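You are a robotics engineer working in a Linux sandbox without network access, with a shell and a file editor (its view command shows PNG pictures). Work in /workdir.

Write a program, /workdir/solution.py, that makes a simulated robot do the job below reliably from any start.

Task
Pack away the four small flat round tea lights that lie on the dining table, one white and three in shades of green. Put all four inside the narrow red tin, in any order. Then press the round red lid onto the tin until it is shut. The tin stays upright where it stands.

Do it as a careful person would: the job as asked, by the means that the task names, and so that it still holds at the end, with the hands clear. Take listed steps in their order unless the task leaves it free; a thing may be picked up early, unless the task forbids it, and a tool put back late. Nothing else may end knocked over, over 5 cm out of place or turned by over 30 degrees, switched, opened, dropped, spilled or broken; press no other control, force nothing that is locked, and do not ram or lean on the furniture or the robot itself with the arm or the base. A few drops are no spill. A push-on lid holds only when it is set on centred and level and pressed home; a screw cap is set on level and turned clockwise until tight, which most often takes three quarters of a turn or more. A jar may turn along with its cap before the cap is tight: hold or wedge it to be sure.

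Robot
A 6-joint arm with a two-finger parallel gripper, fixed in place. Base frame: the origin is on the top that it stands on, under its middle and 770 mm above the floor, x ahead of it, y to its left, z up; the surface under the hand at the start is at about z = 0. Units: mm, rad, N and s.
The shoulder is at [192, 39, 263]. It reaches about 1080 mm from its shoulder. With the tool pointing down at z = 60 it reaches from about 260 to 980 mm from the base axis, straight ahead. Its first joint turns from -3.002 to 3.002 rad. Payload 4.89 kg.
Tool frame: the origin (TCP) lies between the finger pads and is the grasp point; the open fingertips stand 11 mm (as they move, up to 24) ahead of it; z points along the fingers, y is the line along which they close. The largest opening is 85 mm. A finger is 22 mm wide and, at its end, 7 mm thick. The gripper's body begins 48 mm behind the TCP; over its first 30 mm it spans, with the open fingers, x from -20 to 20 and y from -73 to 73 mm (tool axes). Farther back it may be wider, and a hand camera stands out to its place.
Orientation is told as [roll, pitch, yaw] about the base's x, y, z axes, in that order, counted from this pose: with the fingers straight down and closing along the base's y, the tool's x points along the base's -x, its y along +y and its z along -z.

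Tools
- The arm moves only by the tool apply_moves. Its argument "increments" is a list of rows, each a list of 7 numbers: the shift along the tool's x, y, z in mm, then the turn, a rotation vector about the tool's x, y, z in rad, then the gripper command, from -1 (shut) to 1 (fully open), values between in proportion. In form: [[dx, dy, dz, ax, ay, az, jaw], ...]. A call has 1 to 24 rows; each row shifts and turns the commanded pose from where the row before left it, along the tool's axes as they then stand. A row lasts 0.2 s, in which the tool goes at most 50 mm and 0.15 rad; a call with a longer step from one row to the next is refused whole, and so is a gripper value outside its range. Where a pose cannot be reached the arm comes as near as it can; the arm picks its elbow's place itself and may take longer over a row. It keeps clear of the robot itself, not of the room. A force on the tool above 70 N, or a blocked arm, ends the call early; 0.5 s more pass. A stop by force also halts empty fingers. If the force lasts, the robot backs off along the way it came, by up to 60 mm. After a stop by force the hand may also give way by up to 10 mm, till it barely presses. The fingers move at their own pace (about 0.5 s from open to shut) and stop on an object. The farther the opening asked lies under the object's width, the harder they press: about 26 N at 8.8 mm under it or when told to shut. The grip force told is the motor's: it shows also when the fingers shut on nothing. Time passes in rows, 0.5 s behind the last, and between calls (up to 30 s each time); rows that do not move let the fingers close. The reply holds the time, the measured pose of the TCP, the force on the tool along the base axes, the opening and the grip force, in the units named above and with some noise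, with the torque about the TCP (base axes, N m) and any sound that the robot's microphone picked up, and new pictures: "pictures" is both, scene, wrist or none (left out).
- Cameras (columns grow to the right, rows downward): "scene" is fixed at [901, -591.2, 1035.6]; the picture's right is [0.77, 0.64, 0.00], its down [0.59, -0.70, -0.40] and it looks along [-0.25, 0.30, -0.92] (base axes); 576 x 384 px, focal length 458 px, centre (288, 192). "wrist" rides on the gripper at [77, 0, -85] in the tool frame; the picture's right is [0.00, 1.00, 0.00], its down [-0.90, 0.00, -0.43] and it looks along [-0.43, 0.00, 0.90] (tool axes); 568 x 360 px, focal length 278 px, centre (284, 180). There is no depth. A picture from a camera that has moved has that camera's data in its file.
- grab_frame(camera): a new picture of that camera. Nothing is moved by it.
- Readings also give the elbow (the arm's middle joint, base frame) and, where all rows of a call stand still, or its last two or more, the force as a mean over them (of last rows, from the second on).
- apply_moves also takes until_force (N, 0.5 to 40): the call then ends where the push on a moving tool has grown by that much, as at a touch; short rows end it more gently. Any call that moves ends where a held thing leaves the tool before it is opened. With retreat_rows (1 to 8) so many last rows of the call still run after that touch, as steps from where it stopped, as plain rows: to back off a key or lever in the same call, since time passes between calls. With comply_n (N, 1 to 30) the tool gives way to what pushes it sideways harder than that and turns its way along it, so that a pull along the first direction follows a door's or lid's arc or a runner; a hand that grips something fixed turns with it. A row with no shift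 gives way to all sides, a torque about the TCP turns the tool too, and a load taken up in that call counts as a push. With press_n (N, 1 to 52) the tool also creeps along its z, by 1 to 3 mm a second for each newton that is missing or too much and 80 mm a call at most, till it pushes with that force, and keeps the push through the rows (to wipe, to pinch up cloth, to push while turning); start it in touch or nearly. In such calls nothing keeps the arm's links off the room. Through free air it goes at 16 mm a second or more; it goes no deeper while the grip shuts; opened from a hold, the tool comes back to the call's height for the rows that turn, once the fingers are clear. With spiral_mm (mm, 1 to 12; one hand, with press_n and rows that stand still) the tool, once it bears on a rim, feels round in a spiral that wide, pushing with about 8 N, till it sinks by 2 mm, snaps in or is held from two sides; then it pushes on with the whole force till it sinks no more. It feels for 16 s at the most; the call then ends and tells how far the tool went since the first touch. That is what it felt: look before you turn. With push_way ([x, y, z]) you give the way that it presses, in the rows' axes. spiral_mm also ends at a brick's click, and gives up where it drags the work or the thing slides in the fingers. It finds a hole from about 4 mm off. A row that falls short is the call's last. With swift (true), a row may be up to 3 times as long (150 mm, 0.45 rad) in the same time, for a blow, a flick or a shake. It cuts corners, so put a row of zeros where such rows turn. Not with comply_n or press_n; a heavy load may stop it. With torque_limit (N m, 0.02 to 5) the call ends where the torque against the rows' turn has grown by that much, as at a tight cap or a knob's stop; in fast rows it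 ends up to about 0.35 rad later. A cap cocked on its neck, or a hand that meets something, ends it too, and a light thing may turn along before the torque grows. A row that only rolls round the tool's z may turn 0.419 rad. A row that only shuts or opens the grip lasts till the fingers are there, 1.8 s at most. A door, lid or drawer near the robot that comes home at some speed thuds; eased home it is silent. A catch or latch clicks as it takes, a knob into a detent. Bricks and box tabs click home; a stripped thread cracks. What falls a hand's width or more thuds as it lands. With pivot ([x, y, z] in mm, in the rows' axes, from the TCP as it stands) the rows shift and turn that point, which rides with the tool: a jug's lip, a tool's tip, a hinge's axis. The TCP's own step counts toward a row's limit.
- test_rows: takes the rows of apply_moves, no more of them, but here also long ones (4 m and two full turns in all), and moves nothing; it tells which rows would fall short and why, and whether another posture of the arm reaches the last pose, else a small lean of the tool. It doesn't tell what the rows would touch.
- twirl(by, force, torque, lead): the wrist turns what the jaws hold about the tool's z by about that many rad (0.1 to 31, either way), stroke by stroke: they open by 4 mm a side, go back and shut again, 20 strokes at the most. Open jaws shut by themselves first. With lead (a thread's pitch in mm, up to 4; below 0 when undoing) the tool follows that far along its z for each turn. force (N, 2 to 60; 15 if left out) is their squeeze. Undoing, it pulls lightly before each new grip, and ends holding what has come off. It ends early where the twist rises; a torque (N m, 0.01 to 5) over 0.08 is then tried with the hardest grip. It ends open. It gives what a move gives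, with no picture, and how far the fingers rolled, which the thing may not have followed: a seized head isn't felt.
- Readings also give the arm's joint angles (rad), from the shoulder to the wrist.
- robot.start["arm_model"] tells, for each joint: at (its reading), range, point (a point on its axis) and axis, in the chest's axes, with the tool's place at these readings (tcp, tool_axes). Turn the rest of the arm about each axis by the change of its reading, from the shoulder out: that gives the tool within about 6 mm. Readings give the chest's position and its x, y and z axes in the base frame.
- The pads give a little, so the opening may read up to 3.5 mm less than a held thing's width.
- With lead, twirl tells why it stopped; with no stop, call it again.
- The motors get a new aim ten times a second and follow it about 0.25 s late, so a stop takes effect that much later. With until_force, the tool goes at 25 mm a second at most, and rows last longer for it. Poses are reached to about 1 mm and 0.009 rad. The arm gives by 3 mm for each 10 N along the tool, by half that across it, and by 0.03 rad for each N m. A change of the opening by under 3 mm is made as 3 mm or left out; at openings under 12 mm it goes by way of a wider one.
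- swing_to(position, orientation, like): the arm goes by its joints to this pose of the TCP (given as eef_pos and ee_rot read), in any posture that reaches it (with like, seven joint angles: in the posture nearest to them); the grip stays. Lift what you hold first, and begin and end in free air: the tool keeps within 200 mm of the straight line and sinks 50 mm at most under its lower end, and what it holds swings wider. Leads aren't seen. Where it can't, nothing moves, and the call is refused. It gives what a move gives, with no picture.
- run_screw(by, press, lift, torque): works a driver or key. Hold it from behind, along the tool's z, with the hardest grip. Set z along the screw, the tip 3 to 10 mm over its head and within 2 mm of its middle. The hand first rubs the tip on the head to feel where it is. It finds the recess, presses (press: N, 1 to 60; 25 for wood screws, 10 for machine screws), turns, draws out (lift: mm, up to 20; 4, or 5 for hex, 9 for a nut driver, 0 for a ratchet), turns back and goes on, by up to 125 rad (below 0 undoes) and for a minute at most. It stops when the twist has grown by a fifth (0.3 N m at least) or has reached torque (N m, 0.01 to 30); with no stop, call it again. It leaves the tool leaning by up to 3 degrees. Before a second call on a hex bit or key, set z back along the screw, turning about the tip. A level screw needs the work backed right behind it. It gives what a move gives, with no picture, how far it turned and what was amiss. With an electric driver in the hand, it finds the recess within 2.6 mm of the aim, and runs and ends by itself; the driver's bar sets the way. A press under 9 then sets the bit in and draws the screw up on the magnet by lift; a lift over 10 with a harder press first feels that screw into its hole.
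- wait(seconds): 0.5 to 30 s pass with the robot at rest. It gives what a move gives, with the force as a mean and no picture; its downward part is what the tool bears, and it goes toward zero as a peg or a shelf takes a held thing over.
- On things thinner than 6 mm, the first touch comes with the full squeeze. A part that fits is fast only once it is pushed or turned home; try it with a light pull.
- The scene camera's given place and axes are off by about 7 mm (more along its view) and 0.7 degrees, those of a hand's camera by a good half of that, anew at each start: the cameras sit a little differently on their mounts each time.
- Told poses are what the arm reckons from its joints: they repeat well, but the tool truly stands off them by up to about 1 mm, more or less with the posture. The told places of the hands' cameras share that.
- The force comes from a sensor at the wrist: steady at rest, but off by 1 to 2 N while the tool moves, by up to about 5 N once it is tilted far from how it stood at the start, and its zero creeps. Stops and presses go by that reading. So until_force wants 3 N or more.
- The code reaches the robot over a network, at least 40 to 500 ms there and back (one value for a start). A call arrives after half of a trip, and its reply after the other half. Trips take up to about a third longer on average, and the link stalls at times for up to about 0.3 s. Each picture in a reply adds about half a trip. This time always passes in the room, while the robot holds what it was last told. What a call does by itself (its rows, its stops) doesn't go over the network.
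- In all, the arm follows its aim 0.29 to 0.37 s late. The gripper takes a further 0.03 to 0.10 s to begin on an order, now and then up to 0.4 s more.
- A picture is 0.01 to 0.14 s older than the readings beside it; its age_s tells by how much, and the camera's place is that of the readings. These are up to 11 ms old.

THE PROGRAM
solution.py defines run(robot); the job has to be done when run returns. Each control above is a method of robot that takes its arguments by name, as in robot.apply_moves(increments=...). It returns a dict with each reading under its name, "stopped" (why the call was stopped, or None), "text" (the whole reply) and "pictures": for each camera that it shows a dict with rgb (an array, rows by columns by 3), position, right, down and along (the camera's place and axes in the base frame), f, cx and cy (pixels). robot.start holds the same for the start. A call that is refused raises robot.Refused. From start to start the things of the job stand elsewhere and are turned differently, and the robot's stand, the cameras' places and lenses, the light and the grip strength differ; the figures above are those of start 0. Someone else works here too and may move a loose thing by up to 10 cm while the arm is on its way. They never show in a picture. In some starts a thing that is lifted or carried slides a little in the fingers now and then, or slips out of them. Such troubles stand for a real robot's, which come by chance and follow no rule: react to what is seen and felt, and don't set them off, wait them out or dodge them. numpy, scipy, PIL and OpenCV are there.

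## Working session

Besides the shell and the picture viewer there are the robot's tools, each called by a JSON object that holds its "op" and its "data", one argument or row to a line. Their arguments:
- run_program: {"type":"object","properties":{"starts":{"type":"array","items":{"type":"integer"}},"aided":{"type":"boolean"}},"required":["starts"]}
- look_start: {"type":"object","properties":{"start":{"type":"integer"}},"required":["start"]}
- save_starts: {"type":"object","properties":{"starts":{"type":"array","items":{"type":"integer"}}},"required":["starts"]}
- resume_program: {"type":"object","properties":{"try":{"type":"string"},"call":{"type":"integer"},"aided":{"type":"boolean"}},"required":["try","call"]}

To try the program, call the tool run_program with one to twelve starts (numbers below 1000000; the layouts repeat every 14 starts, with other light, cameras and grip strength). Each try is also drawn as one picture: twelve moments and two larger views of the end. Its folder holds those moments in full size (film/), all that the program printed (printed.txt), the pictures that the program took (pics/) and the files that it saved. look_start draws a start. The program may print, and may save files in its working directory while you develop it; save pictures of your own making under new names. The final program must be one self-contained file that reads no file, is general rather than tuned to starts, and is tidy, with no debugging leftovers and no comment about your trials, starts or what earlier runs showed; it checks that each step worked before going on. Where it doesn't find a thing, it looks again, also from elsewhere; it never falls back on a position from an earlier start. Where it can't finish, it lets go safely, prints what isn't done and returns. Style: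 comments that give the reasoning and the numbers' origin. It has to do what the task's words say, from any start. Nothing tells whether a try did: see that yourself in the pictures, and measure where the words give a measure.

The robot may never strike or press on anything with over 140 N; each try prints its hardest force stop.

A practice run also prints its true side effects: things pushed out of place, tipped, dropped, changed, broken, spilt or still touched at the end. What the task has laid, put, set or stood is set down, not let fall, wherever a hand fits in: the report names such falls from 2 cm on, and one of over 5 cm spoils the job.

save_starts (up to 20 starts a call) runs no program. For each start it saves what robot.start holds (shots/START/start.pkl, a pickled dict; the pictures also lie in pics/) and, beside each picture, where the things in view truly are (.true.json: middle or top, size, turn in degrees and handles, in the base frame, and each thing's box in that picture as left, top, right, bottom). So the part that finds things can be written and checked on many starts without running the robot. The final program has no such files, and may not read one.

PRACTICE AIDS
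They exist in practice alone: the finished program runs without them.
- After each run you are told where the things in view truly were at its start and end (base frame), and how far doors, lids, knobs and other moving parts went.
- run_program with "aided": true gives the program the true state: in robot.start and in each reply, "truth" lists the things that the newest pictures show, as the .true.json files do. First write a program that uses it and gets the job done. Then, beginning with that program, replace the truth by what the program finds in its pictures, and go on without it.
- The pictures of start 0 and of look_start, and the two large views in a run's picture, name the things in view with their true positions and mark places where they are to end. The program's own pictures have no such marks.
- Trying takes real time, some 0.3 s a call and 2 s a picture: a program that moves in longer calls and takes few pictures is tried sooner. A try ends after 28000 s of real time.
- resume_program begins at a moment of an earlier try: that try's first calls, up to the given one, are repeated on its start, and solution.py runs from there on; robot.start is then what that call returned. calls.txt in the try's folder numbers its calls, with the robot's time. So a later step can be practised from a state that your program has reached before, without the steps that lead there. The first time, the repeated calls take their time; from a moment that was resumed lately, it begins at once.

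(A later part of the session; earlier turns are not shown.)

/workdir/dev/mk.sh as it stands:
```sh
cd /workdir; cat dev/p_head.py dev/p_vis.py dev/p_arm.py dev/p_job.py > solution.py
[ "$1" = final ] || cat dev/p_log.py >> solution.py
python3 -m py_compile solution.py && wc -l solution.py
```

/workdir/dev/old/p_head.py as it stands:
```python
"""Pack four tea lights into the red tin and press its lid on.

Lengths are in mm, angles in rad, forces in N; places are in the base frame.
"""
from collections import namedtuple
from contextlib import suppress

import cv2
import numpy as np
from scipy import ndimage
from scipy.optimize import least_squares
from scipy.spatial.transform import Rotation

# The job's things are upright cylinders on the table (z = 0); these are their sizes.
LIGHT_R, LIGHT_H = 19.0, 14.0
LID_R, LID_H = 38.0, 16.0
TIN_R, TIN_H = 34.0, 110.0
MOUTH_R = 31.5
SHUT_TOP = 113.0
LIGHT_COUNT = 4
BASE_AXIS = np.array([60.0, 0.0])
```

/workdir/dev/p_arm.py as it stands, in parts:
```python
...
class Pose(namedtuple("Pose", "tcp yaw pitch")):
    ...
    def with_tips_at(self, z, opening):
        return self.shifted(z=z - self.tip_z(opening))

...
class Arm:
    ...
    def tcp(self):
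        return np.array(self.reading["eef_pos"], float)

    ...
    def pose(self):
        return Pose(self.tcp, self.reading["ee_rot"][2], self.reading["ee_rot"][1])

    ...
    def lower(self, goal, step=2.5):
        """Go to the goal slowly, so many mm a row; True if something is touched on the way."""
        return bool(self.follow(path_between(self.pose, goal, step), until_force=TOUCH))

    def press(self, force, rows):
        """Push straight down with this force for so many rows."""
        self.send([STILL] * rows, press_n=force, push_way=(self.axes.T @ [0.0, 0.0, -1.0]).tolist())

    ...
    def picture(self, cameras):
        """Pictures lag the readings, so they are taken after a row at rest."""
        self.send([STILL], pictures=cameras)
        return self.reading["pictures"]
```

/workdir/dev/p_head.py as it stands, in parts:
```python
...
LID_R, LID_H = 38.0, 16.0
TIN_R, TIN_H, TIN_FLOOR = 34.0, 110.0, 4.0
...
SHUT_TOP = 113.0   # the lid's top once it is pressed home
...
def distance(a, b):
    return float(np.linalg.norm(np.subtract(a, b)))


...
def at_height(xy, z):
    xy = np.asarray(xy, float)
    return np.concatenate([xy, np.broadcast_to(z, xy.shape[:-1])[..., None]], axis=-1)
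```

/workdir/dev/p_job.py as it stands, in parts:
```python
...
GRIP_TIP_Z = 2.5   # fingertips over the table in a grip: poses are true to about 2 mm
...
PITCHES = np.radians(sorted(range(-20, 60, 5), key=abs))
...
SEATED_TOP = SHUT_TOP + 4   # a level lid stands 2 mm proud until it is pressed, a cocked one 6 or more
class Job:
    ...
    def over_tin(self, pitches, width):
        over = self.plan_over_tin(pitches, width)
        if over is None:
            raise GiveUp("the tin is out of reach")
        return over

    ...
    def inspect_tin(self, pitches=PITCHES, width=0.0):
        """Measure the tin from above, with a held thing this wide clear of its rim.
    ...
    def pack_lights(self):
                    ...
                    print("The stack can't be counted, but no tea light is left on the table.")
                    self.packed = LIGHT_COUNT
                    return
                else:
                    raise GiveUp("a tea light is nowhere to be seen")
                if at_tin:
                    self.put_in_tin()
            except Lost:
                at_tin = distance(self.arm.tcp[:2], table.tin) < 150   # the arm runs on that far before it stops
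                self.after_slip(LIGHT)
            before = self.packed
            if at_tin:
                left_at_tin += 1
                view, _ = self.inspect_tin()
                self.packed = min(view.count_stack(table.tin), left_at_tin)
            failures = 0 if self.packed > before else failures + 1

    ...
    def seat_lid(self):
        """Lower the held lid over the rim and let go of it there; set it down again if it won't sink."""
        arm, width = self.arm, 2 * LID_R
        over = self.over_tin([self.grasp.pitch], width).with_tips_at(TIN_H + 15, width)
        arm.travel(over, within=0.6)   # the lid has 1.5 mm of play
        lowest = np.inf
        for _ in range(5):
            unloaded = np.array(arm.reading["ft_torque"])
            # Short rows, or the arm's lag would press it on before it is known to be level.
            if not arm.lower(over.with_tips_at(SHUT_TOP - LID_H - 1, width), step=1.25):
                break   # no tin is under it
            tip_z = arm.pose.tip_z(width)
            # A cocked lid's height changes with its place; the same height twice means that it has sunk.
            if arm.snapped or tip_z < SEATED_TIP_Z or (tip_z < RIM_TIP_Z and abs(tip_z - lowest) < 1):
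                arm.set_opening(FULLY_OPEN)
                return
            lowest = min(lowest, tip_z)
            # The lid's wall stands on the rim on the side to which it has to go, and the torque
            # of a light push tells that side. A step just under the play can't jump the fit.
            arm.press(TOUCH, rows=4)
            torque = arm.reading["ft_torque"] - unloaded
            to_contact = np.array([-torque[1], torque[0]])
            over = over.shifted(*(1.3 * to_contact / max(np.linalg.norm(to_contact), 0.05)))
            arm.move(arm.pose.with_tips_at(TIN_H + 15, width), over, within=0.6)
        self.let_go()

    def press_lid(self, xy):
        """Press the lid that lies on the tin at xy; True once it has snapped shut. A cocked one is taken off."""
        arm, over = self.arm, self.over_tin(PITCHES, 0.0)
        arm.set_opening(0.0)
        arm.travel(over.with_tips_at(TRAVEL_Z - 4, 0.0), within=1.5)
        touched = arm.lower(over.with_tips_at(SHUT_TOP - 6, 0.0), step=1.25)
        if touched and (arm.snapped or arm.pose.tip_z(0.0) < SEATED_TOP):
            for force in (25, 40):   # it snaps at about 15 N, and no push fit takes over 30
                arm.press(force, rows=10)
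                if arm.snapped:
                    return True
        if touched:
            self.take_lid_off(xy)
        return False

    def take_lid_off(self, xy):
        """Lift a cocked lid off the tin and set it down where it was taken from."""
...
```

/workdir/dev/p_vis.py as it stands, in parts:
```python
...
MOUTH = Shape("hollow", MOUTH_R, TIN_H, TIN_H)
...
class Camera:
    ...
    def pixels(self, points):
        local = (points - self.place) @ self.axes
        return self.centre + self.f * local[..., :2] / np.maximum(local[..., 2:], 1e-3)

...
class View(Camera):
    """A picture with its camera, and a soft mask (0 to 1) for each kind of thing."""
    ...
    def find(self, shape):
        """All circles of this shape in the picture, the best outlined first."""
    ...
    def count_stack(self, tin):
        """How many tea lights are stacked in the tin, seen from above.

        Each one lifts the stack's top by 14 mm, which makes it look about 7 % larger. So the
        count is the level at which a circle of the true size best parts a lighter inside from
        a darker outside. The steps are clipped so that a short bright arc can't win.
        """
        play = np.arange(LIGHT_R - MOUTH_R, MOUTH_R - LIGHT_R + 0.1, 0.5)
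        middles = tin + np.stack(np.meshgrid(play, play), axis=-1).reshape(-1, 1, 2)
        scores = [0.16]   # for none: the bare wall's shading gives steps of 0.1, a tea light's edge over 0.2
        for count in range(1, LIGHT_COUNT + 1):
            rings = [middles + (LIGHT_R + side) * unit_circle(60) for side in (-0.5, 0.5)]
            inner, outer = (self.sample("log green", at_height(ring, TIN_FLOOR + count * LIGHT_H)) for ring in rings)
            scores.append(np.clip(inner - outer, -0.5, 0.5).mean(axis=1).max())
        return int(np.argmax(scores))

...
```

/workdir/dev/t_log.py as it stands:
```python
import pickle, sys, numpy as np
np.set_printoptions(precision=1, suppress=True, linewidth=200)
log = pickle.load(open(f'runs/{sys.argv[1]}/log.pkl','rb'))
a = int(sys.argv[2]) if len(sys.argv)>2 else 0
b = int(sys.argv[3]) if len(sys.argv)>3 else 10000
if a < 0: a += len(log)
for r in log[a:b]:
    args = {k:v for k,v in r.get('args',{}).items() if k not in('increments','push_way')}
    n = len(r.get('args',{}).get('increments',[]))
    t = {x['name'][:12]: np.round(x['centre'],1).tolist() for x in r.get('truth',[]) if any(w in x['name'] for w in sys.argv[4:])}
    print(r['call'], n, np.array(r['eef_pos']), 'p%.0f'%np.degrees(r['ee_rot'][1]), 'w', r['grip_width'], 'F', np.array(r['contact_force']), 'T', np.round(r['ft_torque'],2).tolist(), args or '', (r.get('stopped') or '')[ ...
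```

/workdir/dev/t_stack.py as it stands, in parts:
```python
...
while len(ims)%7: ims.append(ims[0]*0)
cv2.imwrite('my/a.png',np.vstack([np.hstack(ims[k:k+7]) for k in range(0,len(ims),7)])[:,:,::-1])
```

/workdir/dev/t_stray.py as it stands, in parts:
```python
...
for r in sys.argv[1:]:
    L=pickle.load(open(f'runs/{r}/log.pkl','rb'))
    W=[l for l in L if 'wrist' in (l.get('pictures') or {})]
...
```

{"op": "run_program", "data": {
  "starts": [69,70,71,72,73,74,75,76],
  "aided": true
}}

```text
start 69: the program ran to its end; ended at 287 s after 152 calls; force stops 0; side effects: none; picture: runs/021_start69/film.png
truly, at the start (base frame, mm): tea light middle [200.0, 596.0, 7.0], turned -86.0 degrees; storage tin middle [219.0, 861.0, 55.0], turned 116.0 degrees; tea light middle [327.0, 851.0, 7.0], turned 116.0 degrees; tea light middle [360.0, 937.0, 7.0], turned 111.0 degrees; tea light middle [459.0, 743.0, 7.0], turned -45.0 degrees
truly, at the end (base frame, mm): storage tin middle [219.0, 862.0, 55.0], turned 116.0 degrees; storage tin lid middle [219.0, 862.0, 105.0], turned -140.0 degrees; salt dish middle [572.0, 997.0, 14.0], turned -45.0 degrees
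n=1 n=2 n=3 
DROP 22 [([2.0, -1.0, 53.0], 180)] call 61 SLIP-wax@26 n=3 search-wax strayNone The stack can't be counted, but no tea light is left on the table.

DROP 3 [([0.0, 3.0, 111.0], 11)] call 112 SLIP-red@2 touch120.0 TAKEOFF touch9.7 search-red touch100.0 touch114.0 press25:136.8 SNAP

start 70: the program ran to its end; ended at 315 s after 161 calls; force stops 0; side effects: none; picture: runs/021_start70/film.png
truly, at the start (base frame, mm): tea light middle [1045.0, -301.0, 7.0], turned 15.0 degrees; storage tin middle [820.0, -187.0, 55.0], turned 104.0 degrees; tea light middle [763.0, -276.0, 7.0], turned 157.0 degrees; tea light middle [734.0, -345.0, 7.0], turned 91.0 degrees; tea light middle [813.0, -530.0, 7.0], turned -135.0 degrees
truly, at the end (base frame, mm): storage tin middle [821.0, -187.0, 55.0], turned 104.0 degrees; storage tin lid middle [821.0, -188.0, 106.0], turned -139.0 degrees
n=1 n=2 n=3 
DROP 32 [([-32.0, 4.0, 117.0], 0)] call 61 SLIP-wax@38 n=3 search-wax stray[ 786. -185.  124.] n=4 
DROP 6 [([-7.0, -2.0, 112.0], 15)] call 121 SLIP-red@5 touch124.0 TAKEOFF touch2.9 search-red touch100.9 touch113.4 press25:137.1

start 71: the program ran to its end; ended at 334 s after 158 calls; force stops 0; side effects: none; picture: runs/021_start71/film.png
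truly, at the start (base frame, mm): tea light middle [1015.0, 390.0, 7.0], turned 141.0 degrees; storage tin middle [836.0, 339.0, 55.0], turned -90.0 degrees; tea light middle [712.0, 430.0, 7.0], turned 117.0 degrees; tea light middle [845.0, 452.0, 7.0], turned 111.0 degrees; tea light middle [950.0, 200.0, 7.0], turned -90.0 degrees
truly, at the end (base frame, mm): storage tin middle [839.0, 338.0, 55.0], turned -90.0 degrees; storage tin lid middle [839.0, 338.0, 105.0], turned -164.0 degrees; salt dish middle [1210.0, 300.0, 14.0], turned -90.0 degrees
n=1 nopick-wax gone-wax n=2 n=3 
DROP 22 [([8.0, 6.0, 53.0], 180)] call 68 SLIP-wax@28 n=3 search-wax strayNone The stack can't be counted, but no tea light is left on the table.

DROP 8 [([-7.0, -6.0, 113.0], 19)] call 118 SLIP-red@8 touch125.6 TAKEOFF touch11.3 search-red touch100.8 touch113.1 press25:136.1 SNAP

start 72: the program ran to its end; ended at 329 s after 166 calls; force stops 0; side effects: none; picture: runs/021_start72/film.png
truly, at the start (base frame, mm): tea light middle [100.0, 573.0, 7.0], turned -166.0 degrees; storage tin middle [179.0, 698.0, 55.0], turned 162.0 degrees; tea light middle [291.0, 913.0, 7.0], turned -44.0 degrees; tea light middle [298.0, 814.0, 7.0], turned 134.0 degrees; tea light middle [389.0, 672.0, 7.0], turned -45.0 degrees
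truly, at the end (base frame, mm): storage tin middle [178.0, 699.0, 55.0], turned 162.0 degrees; storage tin lid middle [178.0, 699.0, 106.0], turned -39.0 degrees; salt dish middle [502.0, 926.0, 14.0], turned -45.0 degrees
SLIP-wax@0 n=0 n=2 n=3 
DROP 29 [([3.0, -29.0, 117.0], 0)] call 64 SLIP-wax@32 n=3 search-wax stray[178. 666. 124.] n=4 
DROP 8 [([0.0, 10.0, 113.0], 18)] call 124 SLIP-red@7 touch126.7 TAKEOFF touch9.8 search-red touch101.1 touch113.5 press25:137.5

start 73: the program ran to its end; ended at 338 s after 163 calls; force stops 0; side effects: none; picture: runs/021_start73/film.png
truly, at the start (base frame, mm): tea light middle [128.0, 853.0, 7.0], turned -78.0 degrees; storage tin middle [190.0, 689.0, 55.0], turned -139.0 degrees; tea light middle [214.0, 807.0, 7.0], turned 163.0 degrees; tea light middle [354.0, 884.0, 7.0], turned 150.0 degrees; tea light middle [389.0, 672.0, 7.0], turned -45.0 degrees
truly, at the end (base frame, mm): storage tin middle [190.0, 693.0, 55.0], turned -139.0 degrees; storage tin lid middle [190.0, 693.0, 105.0], turned -112.0 degrees; salt dish middle [502.0, 926.0, 14.0], turned -45.0 degrees
n=1 n=2 n=3 
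DROP 28 [([-0.0, -29.0, 117.0], 0)] call 61 SLIP-wax@29 n=3 search-wax stray[189. 658. 124.] n=4 
DROP 9 [([16.0, -6.0, 111.0], 22)] call 121 SLIP-red@10 touch127.4 TAKEOFF touch13.8 search-red touch99.8 touch113.6 press25:136.4 SNAP

start 74: the program ran to its end; ended at 327 s after 163 calls; force stops 0; side effects: none; picture: runs/021_start74/film.png
truly, at the start (base frame, mm): tea light middle [758.0, -35.0, 7.0], turned -145.0 degrees; storage tin middle [796.0, -331.0, 55.0], turned -118.0 degrees; tea light middle [1000.0, -239.0, 7.0], turned -46.0 degrees; tea light middle [979.0, -418.0, 7.0], turned 159.0 degrees; tea light middle [743.0, -459.0, 7.0], turned -135.0 degrees
truly, at the end (base frame, mm): storage tin middle [798.0, -331.0, 55.0], turned -118.0 degrees; storage tin lid middle [798.0, -331.0, 105.0], turned -51.0 degrees; salt dish middle [997.0, -573.0, 14.0], turned -135.0 degrees
n=1 n=2 n=3 
DROP 29 [([-28.0, 6.0, 117.0], 0)] call 61 SLIP-wax@35 n=3 search-wax stray[ 762. -329.  124.] n=4 
DROP 7 [([1.0, -7.0, 112.0], 16)] call 121 SLIP-red@6 touch122.7 TAKEOFF touch3.3 search-red touch101.5 touch114.1 press25:136.8 SNAP

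start 75: the program ran to its end; ended at 335 s after 154 calls; force stops 0; side effects: none; picture: runs/021_start75/film.png
truly, at the start (base frame, mm): tea light middle [297.0, -512.0, 7.0], turned -81.0 degrees; storage tin middle [435.0, -500.0, 55.0], turned -143.0 degrees; tea light middle [512.0, -632.0, 7.0], turned 55.0 degrees; tea light middle [402.0, -879.0, 7.0], turned -153.0 degrees; tea light middle [200.0, -750.0, 7.0], turned 180.0 degrees; storage tin lid middle [180.0, -620.0, 8.0], turned 180.0 degrees
truly, at the end (base frame, mm): storage tin middle [436.0, -501.0, 55.0], turned -143.0 degrees; storage tin lid middle [436.0, -501.0, 105.0], turned -148.0 degrees
n=1 n=2 n=3 
DROP 19 [([-1.0, -3.0, 53.0], 180)] call 61 SLIP-wax@21 n=3 search-wax strayNone The stack can't be counted, but no tea light is left on the table.

DROP 3 [([-3.0, 2.0, 111.0], 12)] call 111 SLIP-red@3 touch121.5 TAKEOFF touch4.5 search-red touch101.0 touch113.7 press25:136.7 SNAP

start 76: the program ran to its end; ended at 301 s after 153 calls; force stops 0; side effects: none; picture: runs/021_start76/film.png
truly, at the start (base frame, mm): tea light middle [886.0, 423.0, 7.0], turned 19.0 degrees; storage tin middle [751.0, 399.0, 55.0], turned -151.0 degrees; tea light middle [826.0, 514.0, 7.0], turned 49.0 degrees; tea light middle [951.0, 408.0, 7.0], turned -78.0 degrees; tea light middle [850.0, 200.0, 7.0], turned -90.0 degrees
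truly, at the end (base frame, mm): storage tin middle [752.0, 399.0, 55.0], turned -151.0 degrees; storage tin lid middle [752.0, 399.0, 105.0], turned -133.0 degrees; salt dish middle [1110.0, 300.0, 14.0], turned -90.0 degrees
n=1 n=2 n=3 
DROP 20 [([0.0, 2.0, 53.0], 180)] call 61 SLIP-wax@25 n=3 search-wax strayNone The stack can't be counted, but no tea light is left on the table.

DROP 4 [([-0.0, 5.0, 111.0], 12)] call 111 SLIP-red@3 touch119.6 TAKEOFF touch4.8 search-red touch100.5 touch112.9 press25:135.4 SNAP
```

```bash
cd /workdir && for s in 70 72; do python3 dev/t_log.py 021_start$s -14 1000 lid | cut -c1-250; echo; done; python3 - <<'EOF'
import pickle
L=pickle.load(open('/workdir/runs/021_start72/log.pkl','rb'))
print([t for t in L[-1]['truth'] if 'tin' in t['name']])
for l in L[15:30]: print(l['call'],l['eef_pos'],l['grip_width'],(l['stopped'] or '')[:50],l.get('heard'),list(l.get('pictures') or []),[(t['centre'],t['tilt']) for t in l['truth'] if t['name']=='tea light' and abs(t['centre'][0]-179)<30 and abs(t['centre'][1]-698)<30])
EOF
```

```text
148 12 [ 707.  -453.7   16.9] p0 w 85.2 F [ 0.5 -0.1  0.4] T [0.0, 0.07, 0.0] {'until_force': 4.0}   {'storage tin ': [708.0, -454.0, 8.0]}
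149 1 [ 707.  -453.6   16.8] p0 w 76.4 F [0.4 0.  0.3] T [-0.02, 0.05, 0.0]    {'storage tin ': [708.0, -454.0, 8.0]}
150 14 [ 819.6 -187.1  138.6] p0 w 76.4 F [0.1 0.  0.2] T [-0.02, 0.01, 0.0]    {'storage tin ': [820.0, -187.0, 130.0]}
151 1 [ 819.5 -187.3  139.8] p-0 w 76.4 F [ 0.3 -0.2 -0.2] T [0.01, 0.03, 0.01]    {'storage tin ': [820.0, -187.0, 131.0]}
152 24 [ 819.6 -187.2  115.3] p-0 w 76.4 F [0.6 0.3 0.8] T [-0.01, 0.03, 0.01] {'until_force': 4.0} stopped in row 24: t  {'storage tin ': [820.0, -187.0, 106.0]}
153 1 [ 819.6 -187.1  115.2] p-0 w 85.2 F [ 0.1 -0.1 -0.1] T [0.01, 0.0, 0.01]   snap {'storage tin ': [820.0, -187.0, 106.0]}
154 3 [ 850.3 -201.8  163.9] p0 w 85.2 F [ 0.1  0.3 -0.1] T [-0.05, 0.0, -0.01]    {'storage tin ': [820.0, -187.0, 106.0]}
155 1 [ 850.3 -201.8  164.1] p0 w 85.2 F [-0.2  0.3 -0.1] T [-0.06, -0.04, 0.0] {'pictures': 'wrist'}   {'storage tin ': [820.0, -187.0, 106.0]}
156 1 [ 850.3 -201.8  164.1] p0 w 0.0 F [ 0.   0.3 -0.2] T [-0.05, -0.01, 0.0]    {'storage tin ': [820.0, -187.0, 106.0]}
157 3 [ 820.4 -187.4  160.9] p0 w 0.0 F [ 0.5 -0.5  0.3] T [0.06, 0.06, 0.01]    {'storage tin ': [820.0, -187.0, 106.0]}
158 24 [ 820.6 -187.7  138. ] p0 w 0.0 F [ 0.  -0.3  0.9] T [0.05, 0.02, 0.0] {'until_force': 4.0} stopped in row 23: t  {'storage tin ': [820.0, -187.0, 106.0]}
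159 10 [ 821.4 -188.   137.1] p-0 w 0.0 F [-2.6  2.  24.9] T [0.11, 0.17, -0.01] {'press_n': 25}   {'storage tin ': [821.0, -188.0, 106.0]}
160 2 [ 820.3 -187.6  211.1] p0 w 0.0 F [ 0.1 -0.3 -0.2] T [0.04, 0.02, -0.01]    {'storage tin ': [821.0, -188.0, 106.0]}
161 1 [ 821.7 -187.8  224.8] p-1 w 0.0 F [ 0.3  0.  -0.4] T [0.0, 0.05, -0.01]    {'storage tin ': [821.0, -188.0, 106.0]}

153 11 [176.4 698.  138.9] p0 w 75.7 F [ 0.2 -0.9 -0.5] T [0.18, 0.0, -0.04]    {'storage tin ': [177.0, 699.0, 130.0]}
154 1 [177.8 696.9 139.9] p0 w 75.7 F [-0.1 -0.2 -0.1] T [0.08, -0.05, -0.03]    {'storage tin ': [179.0, 698.0, 131.0]}
155 1 [177.8 696.9 138.6] p0 w 75.7 F [ 0.1 -0.4 -0.3] T [0.11, 0.0, -0.02]    {'storage tin ': [179.0, 698.0, 130.0]}
156 1 [176.9 696.7 139.8] p0 w 75.7 F [-0.1 -0.5 -0.2] T [0.12, 0.0, -0.03]    {'storage tin ': [177.0, 698.0, 131.0]}
157 24 [177.2 697.  115.7] p0 w 75.7 F [ 0.1 -0.9  0.7] T [0.14, -0.02, -0.04] {'until_force': 4.0} stopped in row 24: t  {'storage tin ': [178.0, 698.0, 106.0]}
158 1 [177.2 697.  115.7] p0 w 84.8 F [ 0.1 -0.8  0.1] T [0.13, 0.01, -0.03]   snap {'storage tin ': [178.0, 698.0, 106.0]}
159 3 [188.1 728.7 164. ] p0 w 84.8 F [ 0.  -1.2 -0.7] T [0.2, -0.03, -0.04]    {'storage tin ': [178.0, 698.0, 106.0]}
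160 1 [188.2 728.7 164.1] p0 w 84.8 F [ 0.4 -1.  -0.6] T [0.17, 0.03, -0.05] {'pictures': 'wrist'}   {'storage tin ': [178.0, 698.0, 106.0]}
161 1 [188.2 728.7 164. ] p0 w 0.0 F [-0.1 -1.  -0.4] T [0.18, -0.04, -0.05]    {'storage tin ': [178.0, 698.0, 106.0]}
162 3 [177.9 696.6 161. ] p0 w 0.0 F [ 0.4 -0.1 -0.1] T [0.06, 0.03, -0.01]    {'storage tin ': [178.0, 698.0, 106.0]}
163 24 [178.2 697.5 138.1] p0 w 0.0 F [ 0.  -0.5  0.2] T [0.11, -0.01, -0.03] {'until_force': 4.0} stopped in row 23: t  {'storage tin ': [178.0, 698.0, 106.0]}
164 10 [178.1 698.5 137.5] p-0 w 0.0 F [-0.3 -4.1 24.7] T [-0.04, 0.03, -0.04] {'press_n': 25}   {'storage tin ': [178.0, 699.0, 106.0]}
165 2 [178.1 697.5 212.7] p0 w 0.0 F [-0.1 -0.6 -1. ] T [0.12, -0.04, -0.05]    {'storage tin ': [178.0, 699.0, 106.0]}
166 1 [178.  698.4 224.7] p-0 w 0.0 F [ 0.4 -0.6 -1. ] T [0.15, 0.06, -0.03]    {'storage tin ': [178.0, 699.0, 106.0]}

[{'name': 'storage tin', 'centre': [178.0, 699.0, 55.0], 'size': [68.0, 68.0, 110.0], 'yaw': 162.0, 'tilt': 0, 'foot_top_z': [0.0, 110.0]}, {'name': 'storage tin lid', 'centre': [178.0, 699.0, 106.0], 'size': [76.0, 76.0, 16.0], 'yaw': -39.0, 'tilt': 0, 'foot_top_z': [98.0, 114.0]}]
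15 [387.3, 671.5, 52.8] 56.0  None [] []
16 [388.5, 671.5, 54.3] 56.0  None [] []
17 [388.4, 671.5, 25.8] 56.0  None [] []
18 [388.3, 671.6, 26.0] 37.6  None [] []
19 [177.4, 696.3, 152.7] 36.8  None [] [([177.0, 696.0, 129.0], 0)]
20 [177.8, 696.2, 152.7] 36.8  None ['wrist'] [([178.0, 696.0, 129.0], 0)]
21 [177.5, 697.1, 134.1] 0.4 stopped in row 8: the held thing left the tool; th None [] [([169.0, 697.0, 11.0], 0)]
22 [177.5, 697.1, 134.1] 56.4  None [] [([169.0, 697.0, 11.0], 0)]
23 [177.5, 696.6, 219.9] 56.4  None [] [([169.0, 697.0, 11.0], 0)]
24 [177.6, 696.8, 219.7] 56.4  None ['scene', 'wrist'] [([169.0, 697.0, 11.0], 0)]
25 [181.0, 663.4, 164.9] 56.4  None [] [([169.0, 697.0, 11.0], 0)]
26 [180.9, 663.4, 164.9] 56.4  None ['wrist'] [([169.0, 697.0, 11.0], 0)]
27 [97.6, 571.5, 162.7] 56.4  None [] [([169.0, 697.0, 11.0], 0)]
28 [97.7, 571.4, 162.6] 56.4  None ['wrist'] [([169.0, 697.0, 11.0], 0)]
29 [98.8, 571.1, 58.0] 56.4  None [] [([169.0, 697.0, 11.0], 0)]
```

```bash
cd /workdir && python3 - <<'EOF'
s=open('dev/p_job.py').read()
def rep(a,b):
    global s
    assert s.count(a)==1,a
    s=s.replace(a,b)
rep('''                at_tin = distance(self.arm.tcp[:2], table.tin) < 150   # the arm runs on that far before it stops
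''','''                at_tin = distance(self.arm.tcp[:2], table.tin) < 2 * TIN_R
''')
rep('''        arm, width = self.arm, 2 * LID_R
        over = self.over_tin([self.grasp.pitch], width).with_tips_at(TIN_H + 15, width)
''','''        arm, width, pitches = self.arm, 2 * LID_R, [self.grasp.pitch]
        self.inspect_tin(pitches, width)
        over = self.over_tin(pitches, width).with_tips_at(TIN_H + 15, width)
''')
rep('''            # Short rows, or the arm's lag would press it on before it is known to be level.
            if not arm.lower(over.with_tips_at(SHUT_TOP - LID_H - 1, width), step=1.25):
                break   # no tin is under it
            tip_z = arm.pose.tip_z(width)
''','''            tip_z = arm.feel_down(over, width, expected=SHUT_TOP - LID_H + GRIP_TIP_Z)
            if tip_z is None:
                break
''')
rep('''        touched = arm.lower(over.with_tips_at(SHUT_TOP - 6, 0.0), step=1.25)
        if touched and (arm.snapped or arm.pose.tip_z(0.0) < SEATED_TOP):
''','''        top = arm.feel_down(over, 0.0, expected=SHUT_TOP)
        if top is None:
            return False
        if arm.snapped or top < SEATED_TOP:
''')
rep('''        if touched:
            self.take_lid_off(xy)
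        return False
''','''        self.take_lid_off(xy)
        return False
''')
open('dev/p_job.py','w').write(s)
s=open('dev/p_arm.py').read()
rep('''    def press(self, force, rows):
''','''    def feel_down(self, pose, opening, expected):
        """Sink till something is touched, at most 6 mm under the expected fingertip height. Returns that height.

        A stop takes 0.3 s and the arm pushes with 3 N for each millimetre that it runs on. The
        short rows near the end keep that under the force at which the lid would snap.
        """
        for tip_z, step in ((expected + 6, 1.25), (expected - 6, 0.55)):
            if self.lower(pose.with_tips_at(tip_z, opening), step):
                return self.pose.tip_z(opening)
        return None

    def press(self, force, rows):
''')
rep("fingertip height. Returns that height.","fingertip height. Returns the height, or None.")
open('dev/p_arm.py','w').write(s)
EOF
cat > dev/x_fake.py <<'EOF'
_todo = {38.0: 1, 76.0: 1, 'off': 1}
def _fake(self, width):
    rng = np.random.default_rng(int(abs(self.arm.robot.start['eef_pos'][0]) * 10 + width))
    if _todo[width] and (width > 50 or self.packed == 1):
        _todo[width] -= 1
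        d = rng.uniform(15, 100); a = rng.uniform(0, 6.28)
        self.table.places[MOUTH] = [self.table.tin + d * np.array([np.cos(a), np.sin(a)])]
        print('\nFAKE %d' % d, end=' ')
_put, _seat, _insp = Job.put_in_tin, Job.seat_lid, Job.inspect_tin
def put(self): _fake(self, 38.0); _put(self)
def seat(self): _fake(self, 76.0); _seat(self)
def insp(self, pitches=PITCHES, width=0.0):
    r = _insp(self, pitches, width)
    if width > 50 and _todo['off']:
        _todo['off'] -= 1
        rng = np.random.default_rng(int(abs(self.arm.robot.start['eef_pos'][1]) * 10))
        d = rng.uniform(2, 4.5); a = rng.uniform(0, 6.28)
        self.table.places[MOUTH] = [self.table.tin + d * np.array([np.cos(a), np.sin(a)])]
        print('OFF %.1f' % d, end=' ')
    return r
Job.put_in_tin, Job.seat_lid, Job.inspect_tin = put, seat, insp
EOF
sh dev/mk.sh && cat dev/x_fake.py >> solution.py;  awk 'length>120{print FILENAME": "FNR": "length}' dev/p_head.py dev/p_vis.py dev/p_arm.py dev/p_job.py
```

```text
1029 solution.py
dev/p_arm.py: 258: 121
```

{"op": "run_program", "data": {
  "starts": [70,72,77,78,79,36,41,48],
  "aided": true
}}

```text
start 70: the program ran to its end; ended at 211 s after 118 calls; force stops 0; side effects: none; picture: runs/022_start70/film.png
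truly, at the start (base frame, mm): tea light middle [1045.0, -301.0, 7.0], turned 15.0 degrees; storage tin middle [820.0, -187.0, 55.0], turned 104.0 degrees; tea light middle [763.0, -276.0, 7.0], turned 157.0 degrees; tea light middle [734.0, -345.0, 7.0], turned 91.0 degrees; tea light middle [813.0, -530.0, 7.0], turned -135.0 degrees
truly, at the end (base frame, mm): storage tin middle [820.0, -187.0, 55.0], turned 104.0 degrees; storage tin lid middle [820.0, -187.0, 105.0], turned 45.0 degrees
refused n=1 
FAKE 97 refused refused n=2 refused n=3 SLIP-wax@215 refused n=4 refused 
FAKE 51 search-hollow refused OFF 3.7 touch112.9 press4:127.2  touch112.3 press4:126.6  touch101.4 refused touch113.1 press25:136.0 SNAP

start 72: the program ran to its end; ended at 217 s after 116 calls; force stops 0; side effects: none; picture: runs/022_start72/film.png
truly, at the start (base frame, mm): tea light middle [100.0, 573.0, 7.0], turned -166.0 degrees; storage tin middle [179.0, 698.0, 55.0], turned 162.0 degrees; tea light middle [291.0, 913.0, 7.0], turned -44.0 degrees; tea light middle [298.0, 814.0, 7.0], turned 134.0 degrees; tea light middle [389.0, 672.0, 7.0], turned -45.0 degrees
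truly, at the end (base frame, mm): storage tin middle [178.0, 700.0, 55.0], turned 162.0 degrees; storage tin lid middle [178.0, 700.0, 105.0], turned -8.0 degrees
refused n=1 
FAKE 84 search-hollow SLIP-wax@212 refused n=2 refused n=3 refused n=4 refused 
FAKE 73 search-hollow refused OFF 3.4 touch110.2 press4:124.7  touch110.0 press4:124.7  touch99.0 refused touch113.6 press25:136.4 SNAP

start 77: the program ran to its end; ended at 219 s after 111 calls; force stops 0; side effects: none; picture: runs/022_start77/film.png
truly, at the start (base frame, mm): tea light middle [186.0, 581.0, 7.0], turned 101.0 degrees; storage tin middle [205.0, 764.0, 55.0], turned 81.0 degrees; tea light middle [214.0, 903.0, 7.0], turned -95.0 degrees; tea light middle [374.0, 812.0, 7.0], turned -9.0 degrees; tea light middle [389.0, 672.0, 7.0], turned -45.0 degrees; storage tin lid middle [311.0, 566.0, 8.0], turned -45.0 degrees
truly, at the end (base frame, mm): storage tin middle [204.0, 764.0, 55.0], turned 81.0 degrees; storage tin lid middle [204.0, 764.0, 105.0], turned -20.0 degrees
refused n=1 
FAKE 23 refused refused n=2 refused n=3 refused n=4 refused 
FAKE 36 refused OFF 4.3 touch111.8 press4:126.4  touch111.8 press4:126.3  touch111.6 press4:126.0  touch100.9 refused touch113.1 press25:135.8 SNAP

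start 78: the program ran to its end; ended at 263 s after 121 calls; force stops 0; side effects: none; picture: runs/022_start78/film.png
truly, at the start (base frame, mm): tea light middle [830.0, 461.0, 7.0], turned 32.0 degrees; storage tin middle [906.0, 226.0, 55.0], turned 85.0 degrees; tea light middle [1092.0, 207.0, 7.0], turned -5.0 degrees; tea light middle [1028.0, 228.0, 7.0], turned -122.0 degrees; tea light middle [1050.0, 150.0, 7.0], turned -90.0 degrees
truly, at the end (base frame, mm): storage tin middle [908.0, 226.0, 55.0], turned 85.0 degrees; storage tin lid middle [908.0, 226.0, 105.0], turned -75.0 degrees
SLIP-wax@141 SLIP-wax@94 refused n=1 
FAKE 73 refused refused n=2 refused n=3 refused n=4 refused 
FAKE 24 refused OFF 3.1 touch113.0 press4:127.3  touch101.5 refused touch114.6 press25:137.5 SNAP

start 79: the program ran to its end; ended at 192 s after 107 calls; force stops 0; side effects: none; picture: runs/022_start79/film.png
truly, at the start (base frame, mm): tea light middle [758.0, 470.0, 7.0], turned 157.0 degrees; storage tin middle [818.0, 312.0, 55.0], turned 112.0 degrees; tea light middle [969.0, 456.0, 7.0], turned -35.0 degrees; tea light middle [847.0, 394.0, 7.0], turned -156.0 degrees; tea light middle [1000.0, 200.0, 7.0], turned -90.0 degrees
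truly, at the end (base frame, mm): storage tin middle [819.0, 312.0, 55.0], turned 112.0 degrees; storage tin lid middle [819.0, 312.0, 105.0], turned 66.0 degrees
refused n=1 
FAKE 73 search-hollow refused refused n=2 refused n=3 refused n=4 refused 
FAKE 78 search-hollow refused OFF 4.3 touch108.2 press4:122.2  touch107.7 refused touch113.7 press25:136.4 SNAP

start 36: the program ran to its end; ended at 221 s after 110 calls; force stops 0; side effects: none; picture: runs/022_start36/film.png
truly, at the start (base frame, mm): tea light middle [830.0, 461.0, 7.0], turned 32.0 degrees; storage tin middle [906.0, 226.0, 55.0], turned 85.0 degrees; tea light middle [1092.0, 207.0, 7.0], turned -5.0 degrees; tea light middle [1028.0, 228.0, 7.0], turned -122.0 degrees; tea light middle [1050.0, 150.0, 7.0], turned -90.0 degrees
truly, at the end (base frame, mm): storage tin middle [907.0, 225.0, 55.0], turned 85.0 degrees; storage tin lid middle [907.0, 225.0, 105.0], turned -75.0 degrees
refused n=2 
FAKE 86 search-hollow refused refused n=2 refused n=3 refused n=4 refused 
FAKE 15 refused OFF 4.4 touch113.2 press4:127.4  touch113.1 press4:127.1  touch112.8 press4:127.2  touch101.4 refused touch113.2 press25:135.9 SNAP

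start 41: the program ran to its end; ended at 187 s after 105 calls; force stops 0; side effects: none; picture: runs/022_start41/film.png
truly, at the start (base frame, mm): tea light middle [200.0, 596.0, 7.0], turned -86.0 degrees; storage tin middle [219.0, 861.0, 55.0], turned 116.0 degrees; tea light middle [327.0, 851.0, 7.0], turned 115.0 degrees; tea light middle [360.0, 937.0, 7.0], turned 111.0 degrees; tea light middle [460.0, 742.0, 7.0], turned -45.0 degrees
truly, at the end (base frame, mm): storage tin middle [219.0, 863.0, 55.0], turned 116.0 degrees; storage tin lid middle [219.0, 863.0, 105.0], turned 60.0 degrees; salt dish middle [573.0, 997.0, 14.0], turned -45.0 degrees
refused n=0 refused n=2 nopick-wax gone-wax refused n=3 refused n=4 refused 
FAKE 97 search-hollow refused OFF 3.5 touch111.5 press4:125.9  touch111.4 press4:124.0  touch101.0 refused touch113.0 press25:135.7 SNAP

start 48: the program ran to its end; ended at 286 s after 149 calls; force stops 0; side effects: none; picture: runs/022_start48/film.png
truly, at the start (base frame, mm): tea light middle [886.0, 423.0, 7.0], turned 19.0 degrees; storage tin middle [751.0, 399.0, 55.0], turned -151.0 degrees; tea light middle [826.0, 514.0, 7.0], turned 49.0 degrees; tea light middle [951.0, 408.0, 7.0], turned -78.0 degrees; tea light middle [850.0, 200.0, 7.0], turned -90.0 degrees
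truly, at the end (base frame, mm): storage tin middle [752.0, 399.0, 55.0], turned -150.0 degrees; storage tin lid middle [752.0, 399.0, 105.0], turned -69.0 degrees; salt dish middle [1110.0, 300.0, 14.0], turned -90.0 degrees
refused n=1 nopick-wax gone-wax 
FAKE 35 refused refused n=2 refused n=3 refused n=4 refused 
FAKE 37 search-hollow refused OFF 4.0 touch110.5 press4:123.0  touch104.4 press4:118.7  touch104.3 refused touch120.1 TAKEOFF touch8.1 refused search-red refused touch101.5 refused touch113.6 press25:136.3 SNAP
```

```bash
cd /workdir && cat > /tmp/q.py <<'EOF'
import pickle,glob,time
src=open('dev/p_head.py').read()+open('dev/p_vis.py').read().replace("return int(np.argmax(scores))","return np.array(scores)")
exec(src)
np.set_printoptions(precision=3, suppress=True, linewidth=220)
ims=[]
for r in ('022_start36','022_start41','021_start72'):
    L=pickle.load(open(f'runs/{r}/log.pkl','rb'))
    tin=[np.array(t['centre'][:2]) for t in L[0]['truth'] if t['name']=='storage tin'][0]
    for l in L[16:]:
        if 'wrist' in (l.get('pictures') or {}) and 25<distance(l['eef_pos'][:2],tin)<45 and 150<l['eef_pos'][2]<175:
            v=View(l['pictures']['wrist']); m=v.find(MOUTH)[0].xy
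            print(r,l['call'],v.count_stack(m),[(np.array(x['centre'])-[*tin,0],x['tilt']) for x in l['truth'] if x['name']=='tea light' and distance(x['centre'][:2],tin)<40])
            u=v.pixels(at_height(m,80.)).round().astype(int)
            c=v.picture['rgb'][max(u[1]-75,0):u[1]+75,u[0]-75:u[0]+75]
            ims.append(cv2.resize((255*(c/255.)**0.6).astype('u1'),(450,450),interpolation=cv2.INTER_CUBIC)); break
cv2.imwrite('my/a.png',np.hstack(ims)[:,:,::-1])
EOF
python3 /tmp/q.py
```

```text
022_start36 23 [0.16  0.197 0.207 0.124 0.058] [(array([-1.,  0., 11.]), 0)]
022_start41 23 [0.16  0.151 0.093 0.101 0.113] [(array([ 0.,  0., 11.]), 0)]
021_start72 26 [0.16  0.119 0.162 0.117 0.107] [(array([-10.,  -1.,  11.]), 0)]
```

View /workdir/my/a.png

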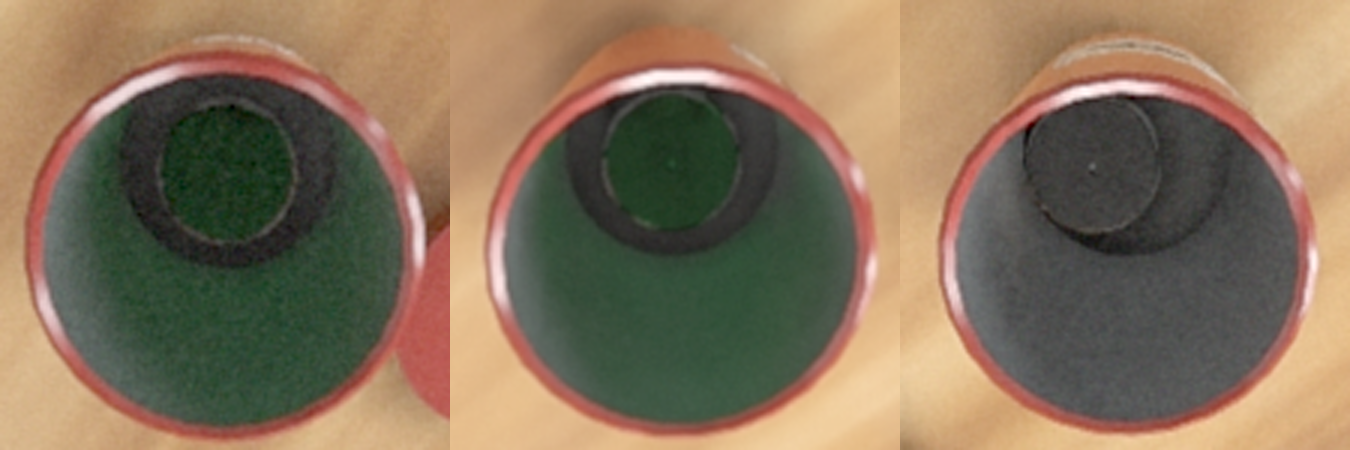

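```bash
cd /workdir && python3 - <<'EOF'
s=open('dev/p_vis.py').read()
a="scores = [0.16]   # for none: the bare wall's shading gives steps of 0.1, a tea light's edge over 0.2"
assert a in s
s=s.replace(a,"scores = [0.13]   # for none: the bare wall's shading gives steps of 0.1, a tea light's edge 0.15 or more")
open('dev/p_vis.py','w').write(s)
s=open('dev/p_arm.py').read()
a="Sink till something is touched, at most 6 mm under the expected fingertip height. Returns the height, or None."
assert a in s
s=s.replace(a,"The fingertips' height at the first touch, or None if there is none down to 6 mm under the expected.")
open('dev/p_arm.py','w').write(s)
EOF
sh dev/mk.sh final; awk 'length>120{print FNR": "length}' solution.py; grep -n "print\|open(\|truth\|pickle" solution.py; python3 - <<'EOF'
import ast,re
src=open('/workdir/solution.py').read(); t=ast.parse(src)
names=[n.name for n in ast.walk(t) if isinstance(n,(ast.FunctionDef,ast.ClassDef))]+[x.id for n in t.body if isinstance(n,ast.Assign) for tg in n.targets for x in ast.walk(tg) if isinstance(x,ast.Name)]
print('unused:',[n for n in names if len(re.findall(r'\b'+n+r'\b',src))<2])
EOF
sed -n '/^# -* the job/,$p' solution.py | sed -n '175,275p'
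```

```text
984 solution.py
863:                    print("The stack can't be counted, but no tea light is left on the table.")
980:        print(f"Not done: the tin holds {job.packed} of {LIGHT_COUNT} tea lights and is not shut, as {reason}.")
984:        print(f"Not done: the hand could not be lifted clear, as {reason}.")
unused: []
        """Fill the tin until its stack shows all the tea lights."""
        table = self.table
        left_at_tin = 0   # how many left the fingers where they could fall in; there can't be more inside
        failures = 0      # in a row; every fourth try is made another way
        while self.packed < LIGHT_COUNT:
            if failures == 8:
                raise GiveUp("a tea light can't be reached or gripped")
            try:
                if failures % 4 < 3 and (table.places[LIGHT] or table.search(LIGHT)):
                    at_tin = self.pick_flat_light()
                elif (stray := table.search_stray_light()) is not None:
                    at_tin = self.pick_stray_light(stray)
                elif table.places[LIGHT]:
                    at_tin = False
                elif left_at_tin >= LIGHT_COUNT:   # one that leans or stands in the tin spoils the count
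                    print("The stack can't be counted, but no tea light is left on the table.")
                    self.packed = LIGHT_COUNT
                    return
                else:
                    raise GiveUp("a tea light is nowhere to be seen")
                if at_tin:
                    self.put_in_tin()
            except Lost:
                at_tin = distance(self.arm.tcp[:2], table.tin) < 2 * TIN_R
                self.after_slip(LIGHT)
            before = self.packed
            if at_tin:
                left_at_tin += 1
                view, _ = self.inspect_tin()
                self.packed = min(view.count_stack(table.tin), left_at_tin)
            failures = 0 if self.packed > before else failures + 1

    # ---- the lid

    def seat_lid(self):
        """Lower the held lid over the rim and let go of it there; set it down again if it won't sink."""
        arm, width, pitches = self.arm, 2 * LID_R, [self.grasp.pitch]
        self.inspect_tin(pitches, width)
        over = self.over_tin(pitches, width).with_tips_at(TIN_H + 15, width)
        arm.travel(over, within=0.6)   # the lid has 1.5 mm of play
        lowest = np.inf
        for _ in range(5):
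            unloaded = np.array(arm.reading["ft_torque"])
            tip_z = arm.feel_down(over, width, expected=SHUT_TOP - LID_H + GRIP_TIP_Z)
            if tip_z is None:
                break
            # A cocked lid's height changes with its place; the same height twice means that it has sunk.
            if arm.snapped or tip_z < SEATED_TIP_Z or (tip_z < RIM_TIP_Z and abs(tip_z - lowest) < 1):
                arm.set_opening(FULLY_OPEN)
                return
            lowest = min(lowest, tip_z)
            # The lid's wall stands on the rim on the side to which it has to go, and the torque
            # of a light push tells that side. A step just under the play can't jump the fit.
            arm.press(TOUCH, rows=4)
            torque = arm.reading["ft_torque"] - unloaded
            to_contact = np.array([-torque[1], torque[0]])
            over = over.shifted(*(1.3 * to_contact / max(np.linalg.norm(to_contact), 0.05)))
            arm.move(arm.pose.with_tips_at(TIN_H + 15, width), over, within=0.6)
        self.let_go()

    def press_lid(self, xy):
        """Press the lid that lies on the tin at xy; True once it has snapped shut. A cocked one is taken off."""
        arm, over = self.arm, self.over_tin(PITCHES, 0.0)
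        arm.set_opening(0.0)
        arm.travel(over.with_tips_at(TRAVEL_Z - 4, 0.0), within=1.5)
        top = arm.feel_down(over, 0.0, expected=SHUT_TOP)
        if top is None:
            return False
        if arm.snapped or top < SEATED_TOP:
            for force in (25, 40):   # it snaps at about 15 N, and no push fit takes over 30
                arm.press(force, rows=10)
                if arm.snapped:
                    return True
        self.take_lid_off(xy)
        return False

    def take_lid_off(self, xy):
        """Lift a cocked lid off the tin and set it down where it was taken from."""
        self.let_go()
        grasp, _ = self.plan_grasp(LID, xy, floor=TIN_H - LID_H / 2, pitches=[self.grasp.pitch])
        if grasp:
            self.arm.asked = FULLY_OPEN
            self.arm.travel(grasp.shifted(z=LOW_LOOK + 10))
            self.take(LID, grasp)
            self.let_go()

    def turn_lid_over(self, xy):
        """Right a lid that has fallen upside down.

        Taken with the hand leaning as far as it can one way, and set down leaning the other
        way, it has turned by 115 degrees. Past upright, it tips on over the rest by itself.
        """
        arm = self.arm
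        release, _ = self.plan_grasp(LID, xy, pitches=np.radians([-55]))
        if release is None:
            raise GiveUp("the lid lies upside down where it can't be turned over")
        if self.pick(LID, xy, pitches=np.radians([60])):
            arm.move(arm.raised(arm.pose, 220.0), arm.raised(release, 220.0), release.shifted(z=60))
            arm.lower(release.shifted(z=20))   # till its lower edge stands on the table
            arm.set_opening(FULLY_OPEN)
            arm.rise(220.0)
```

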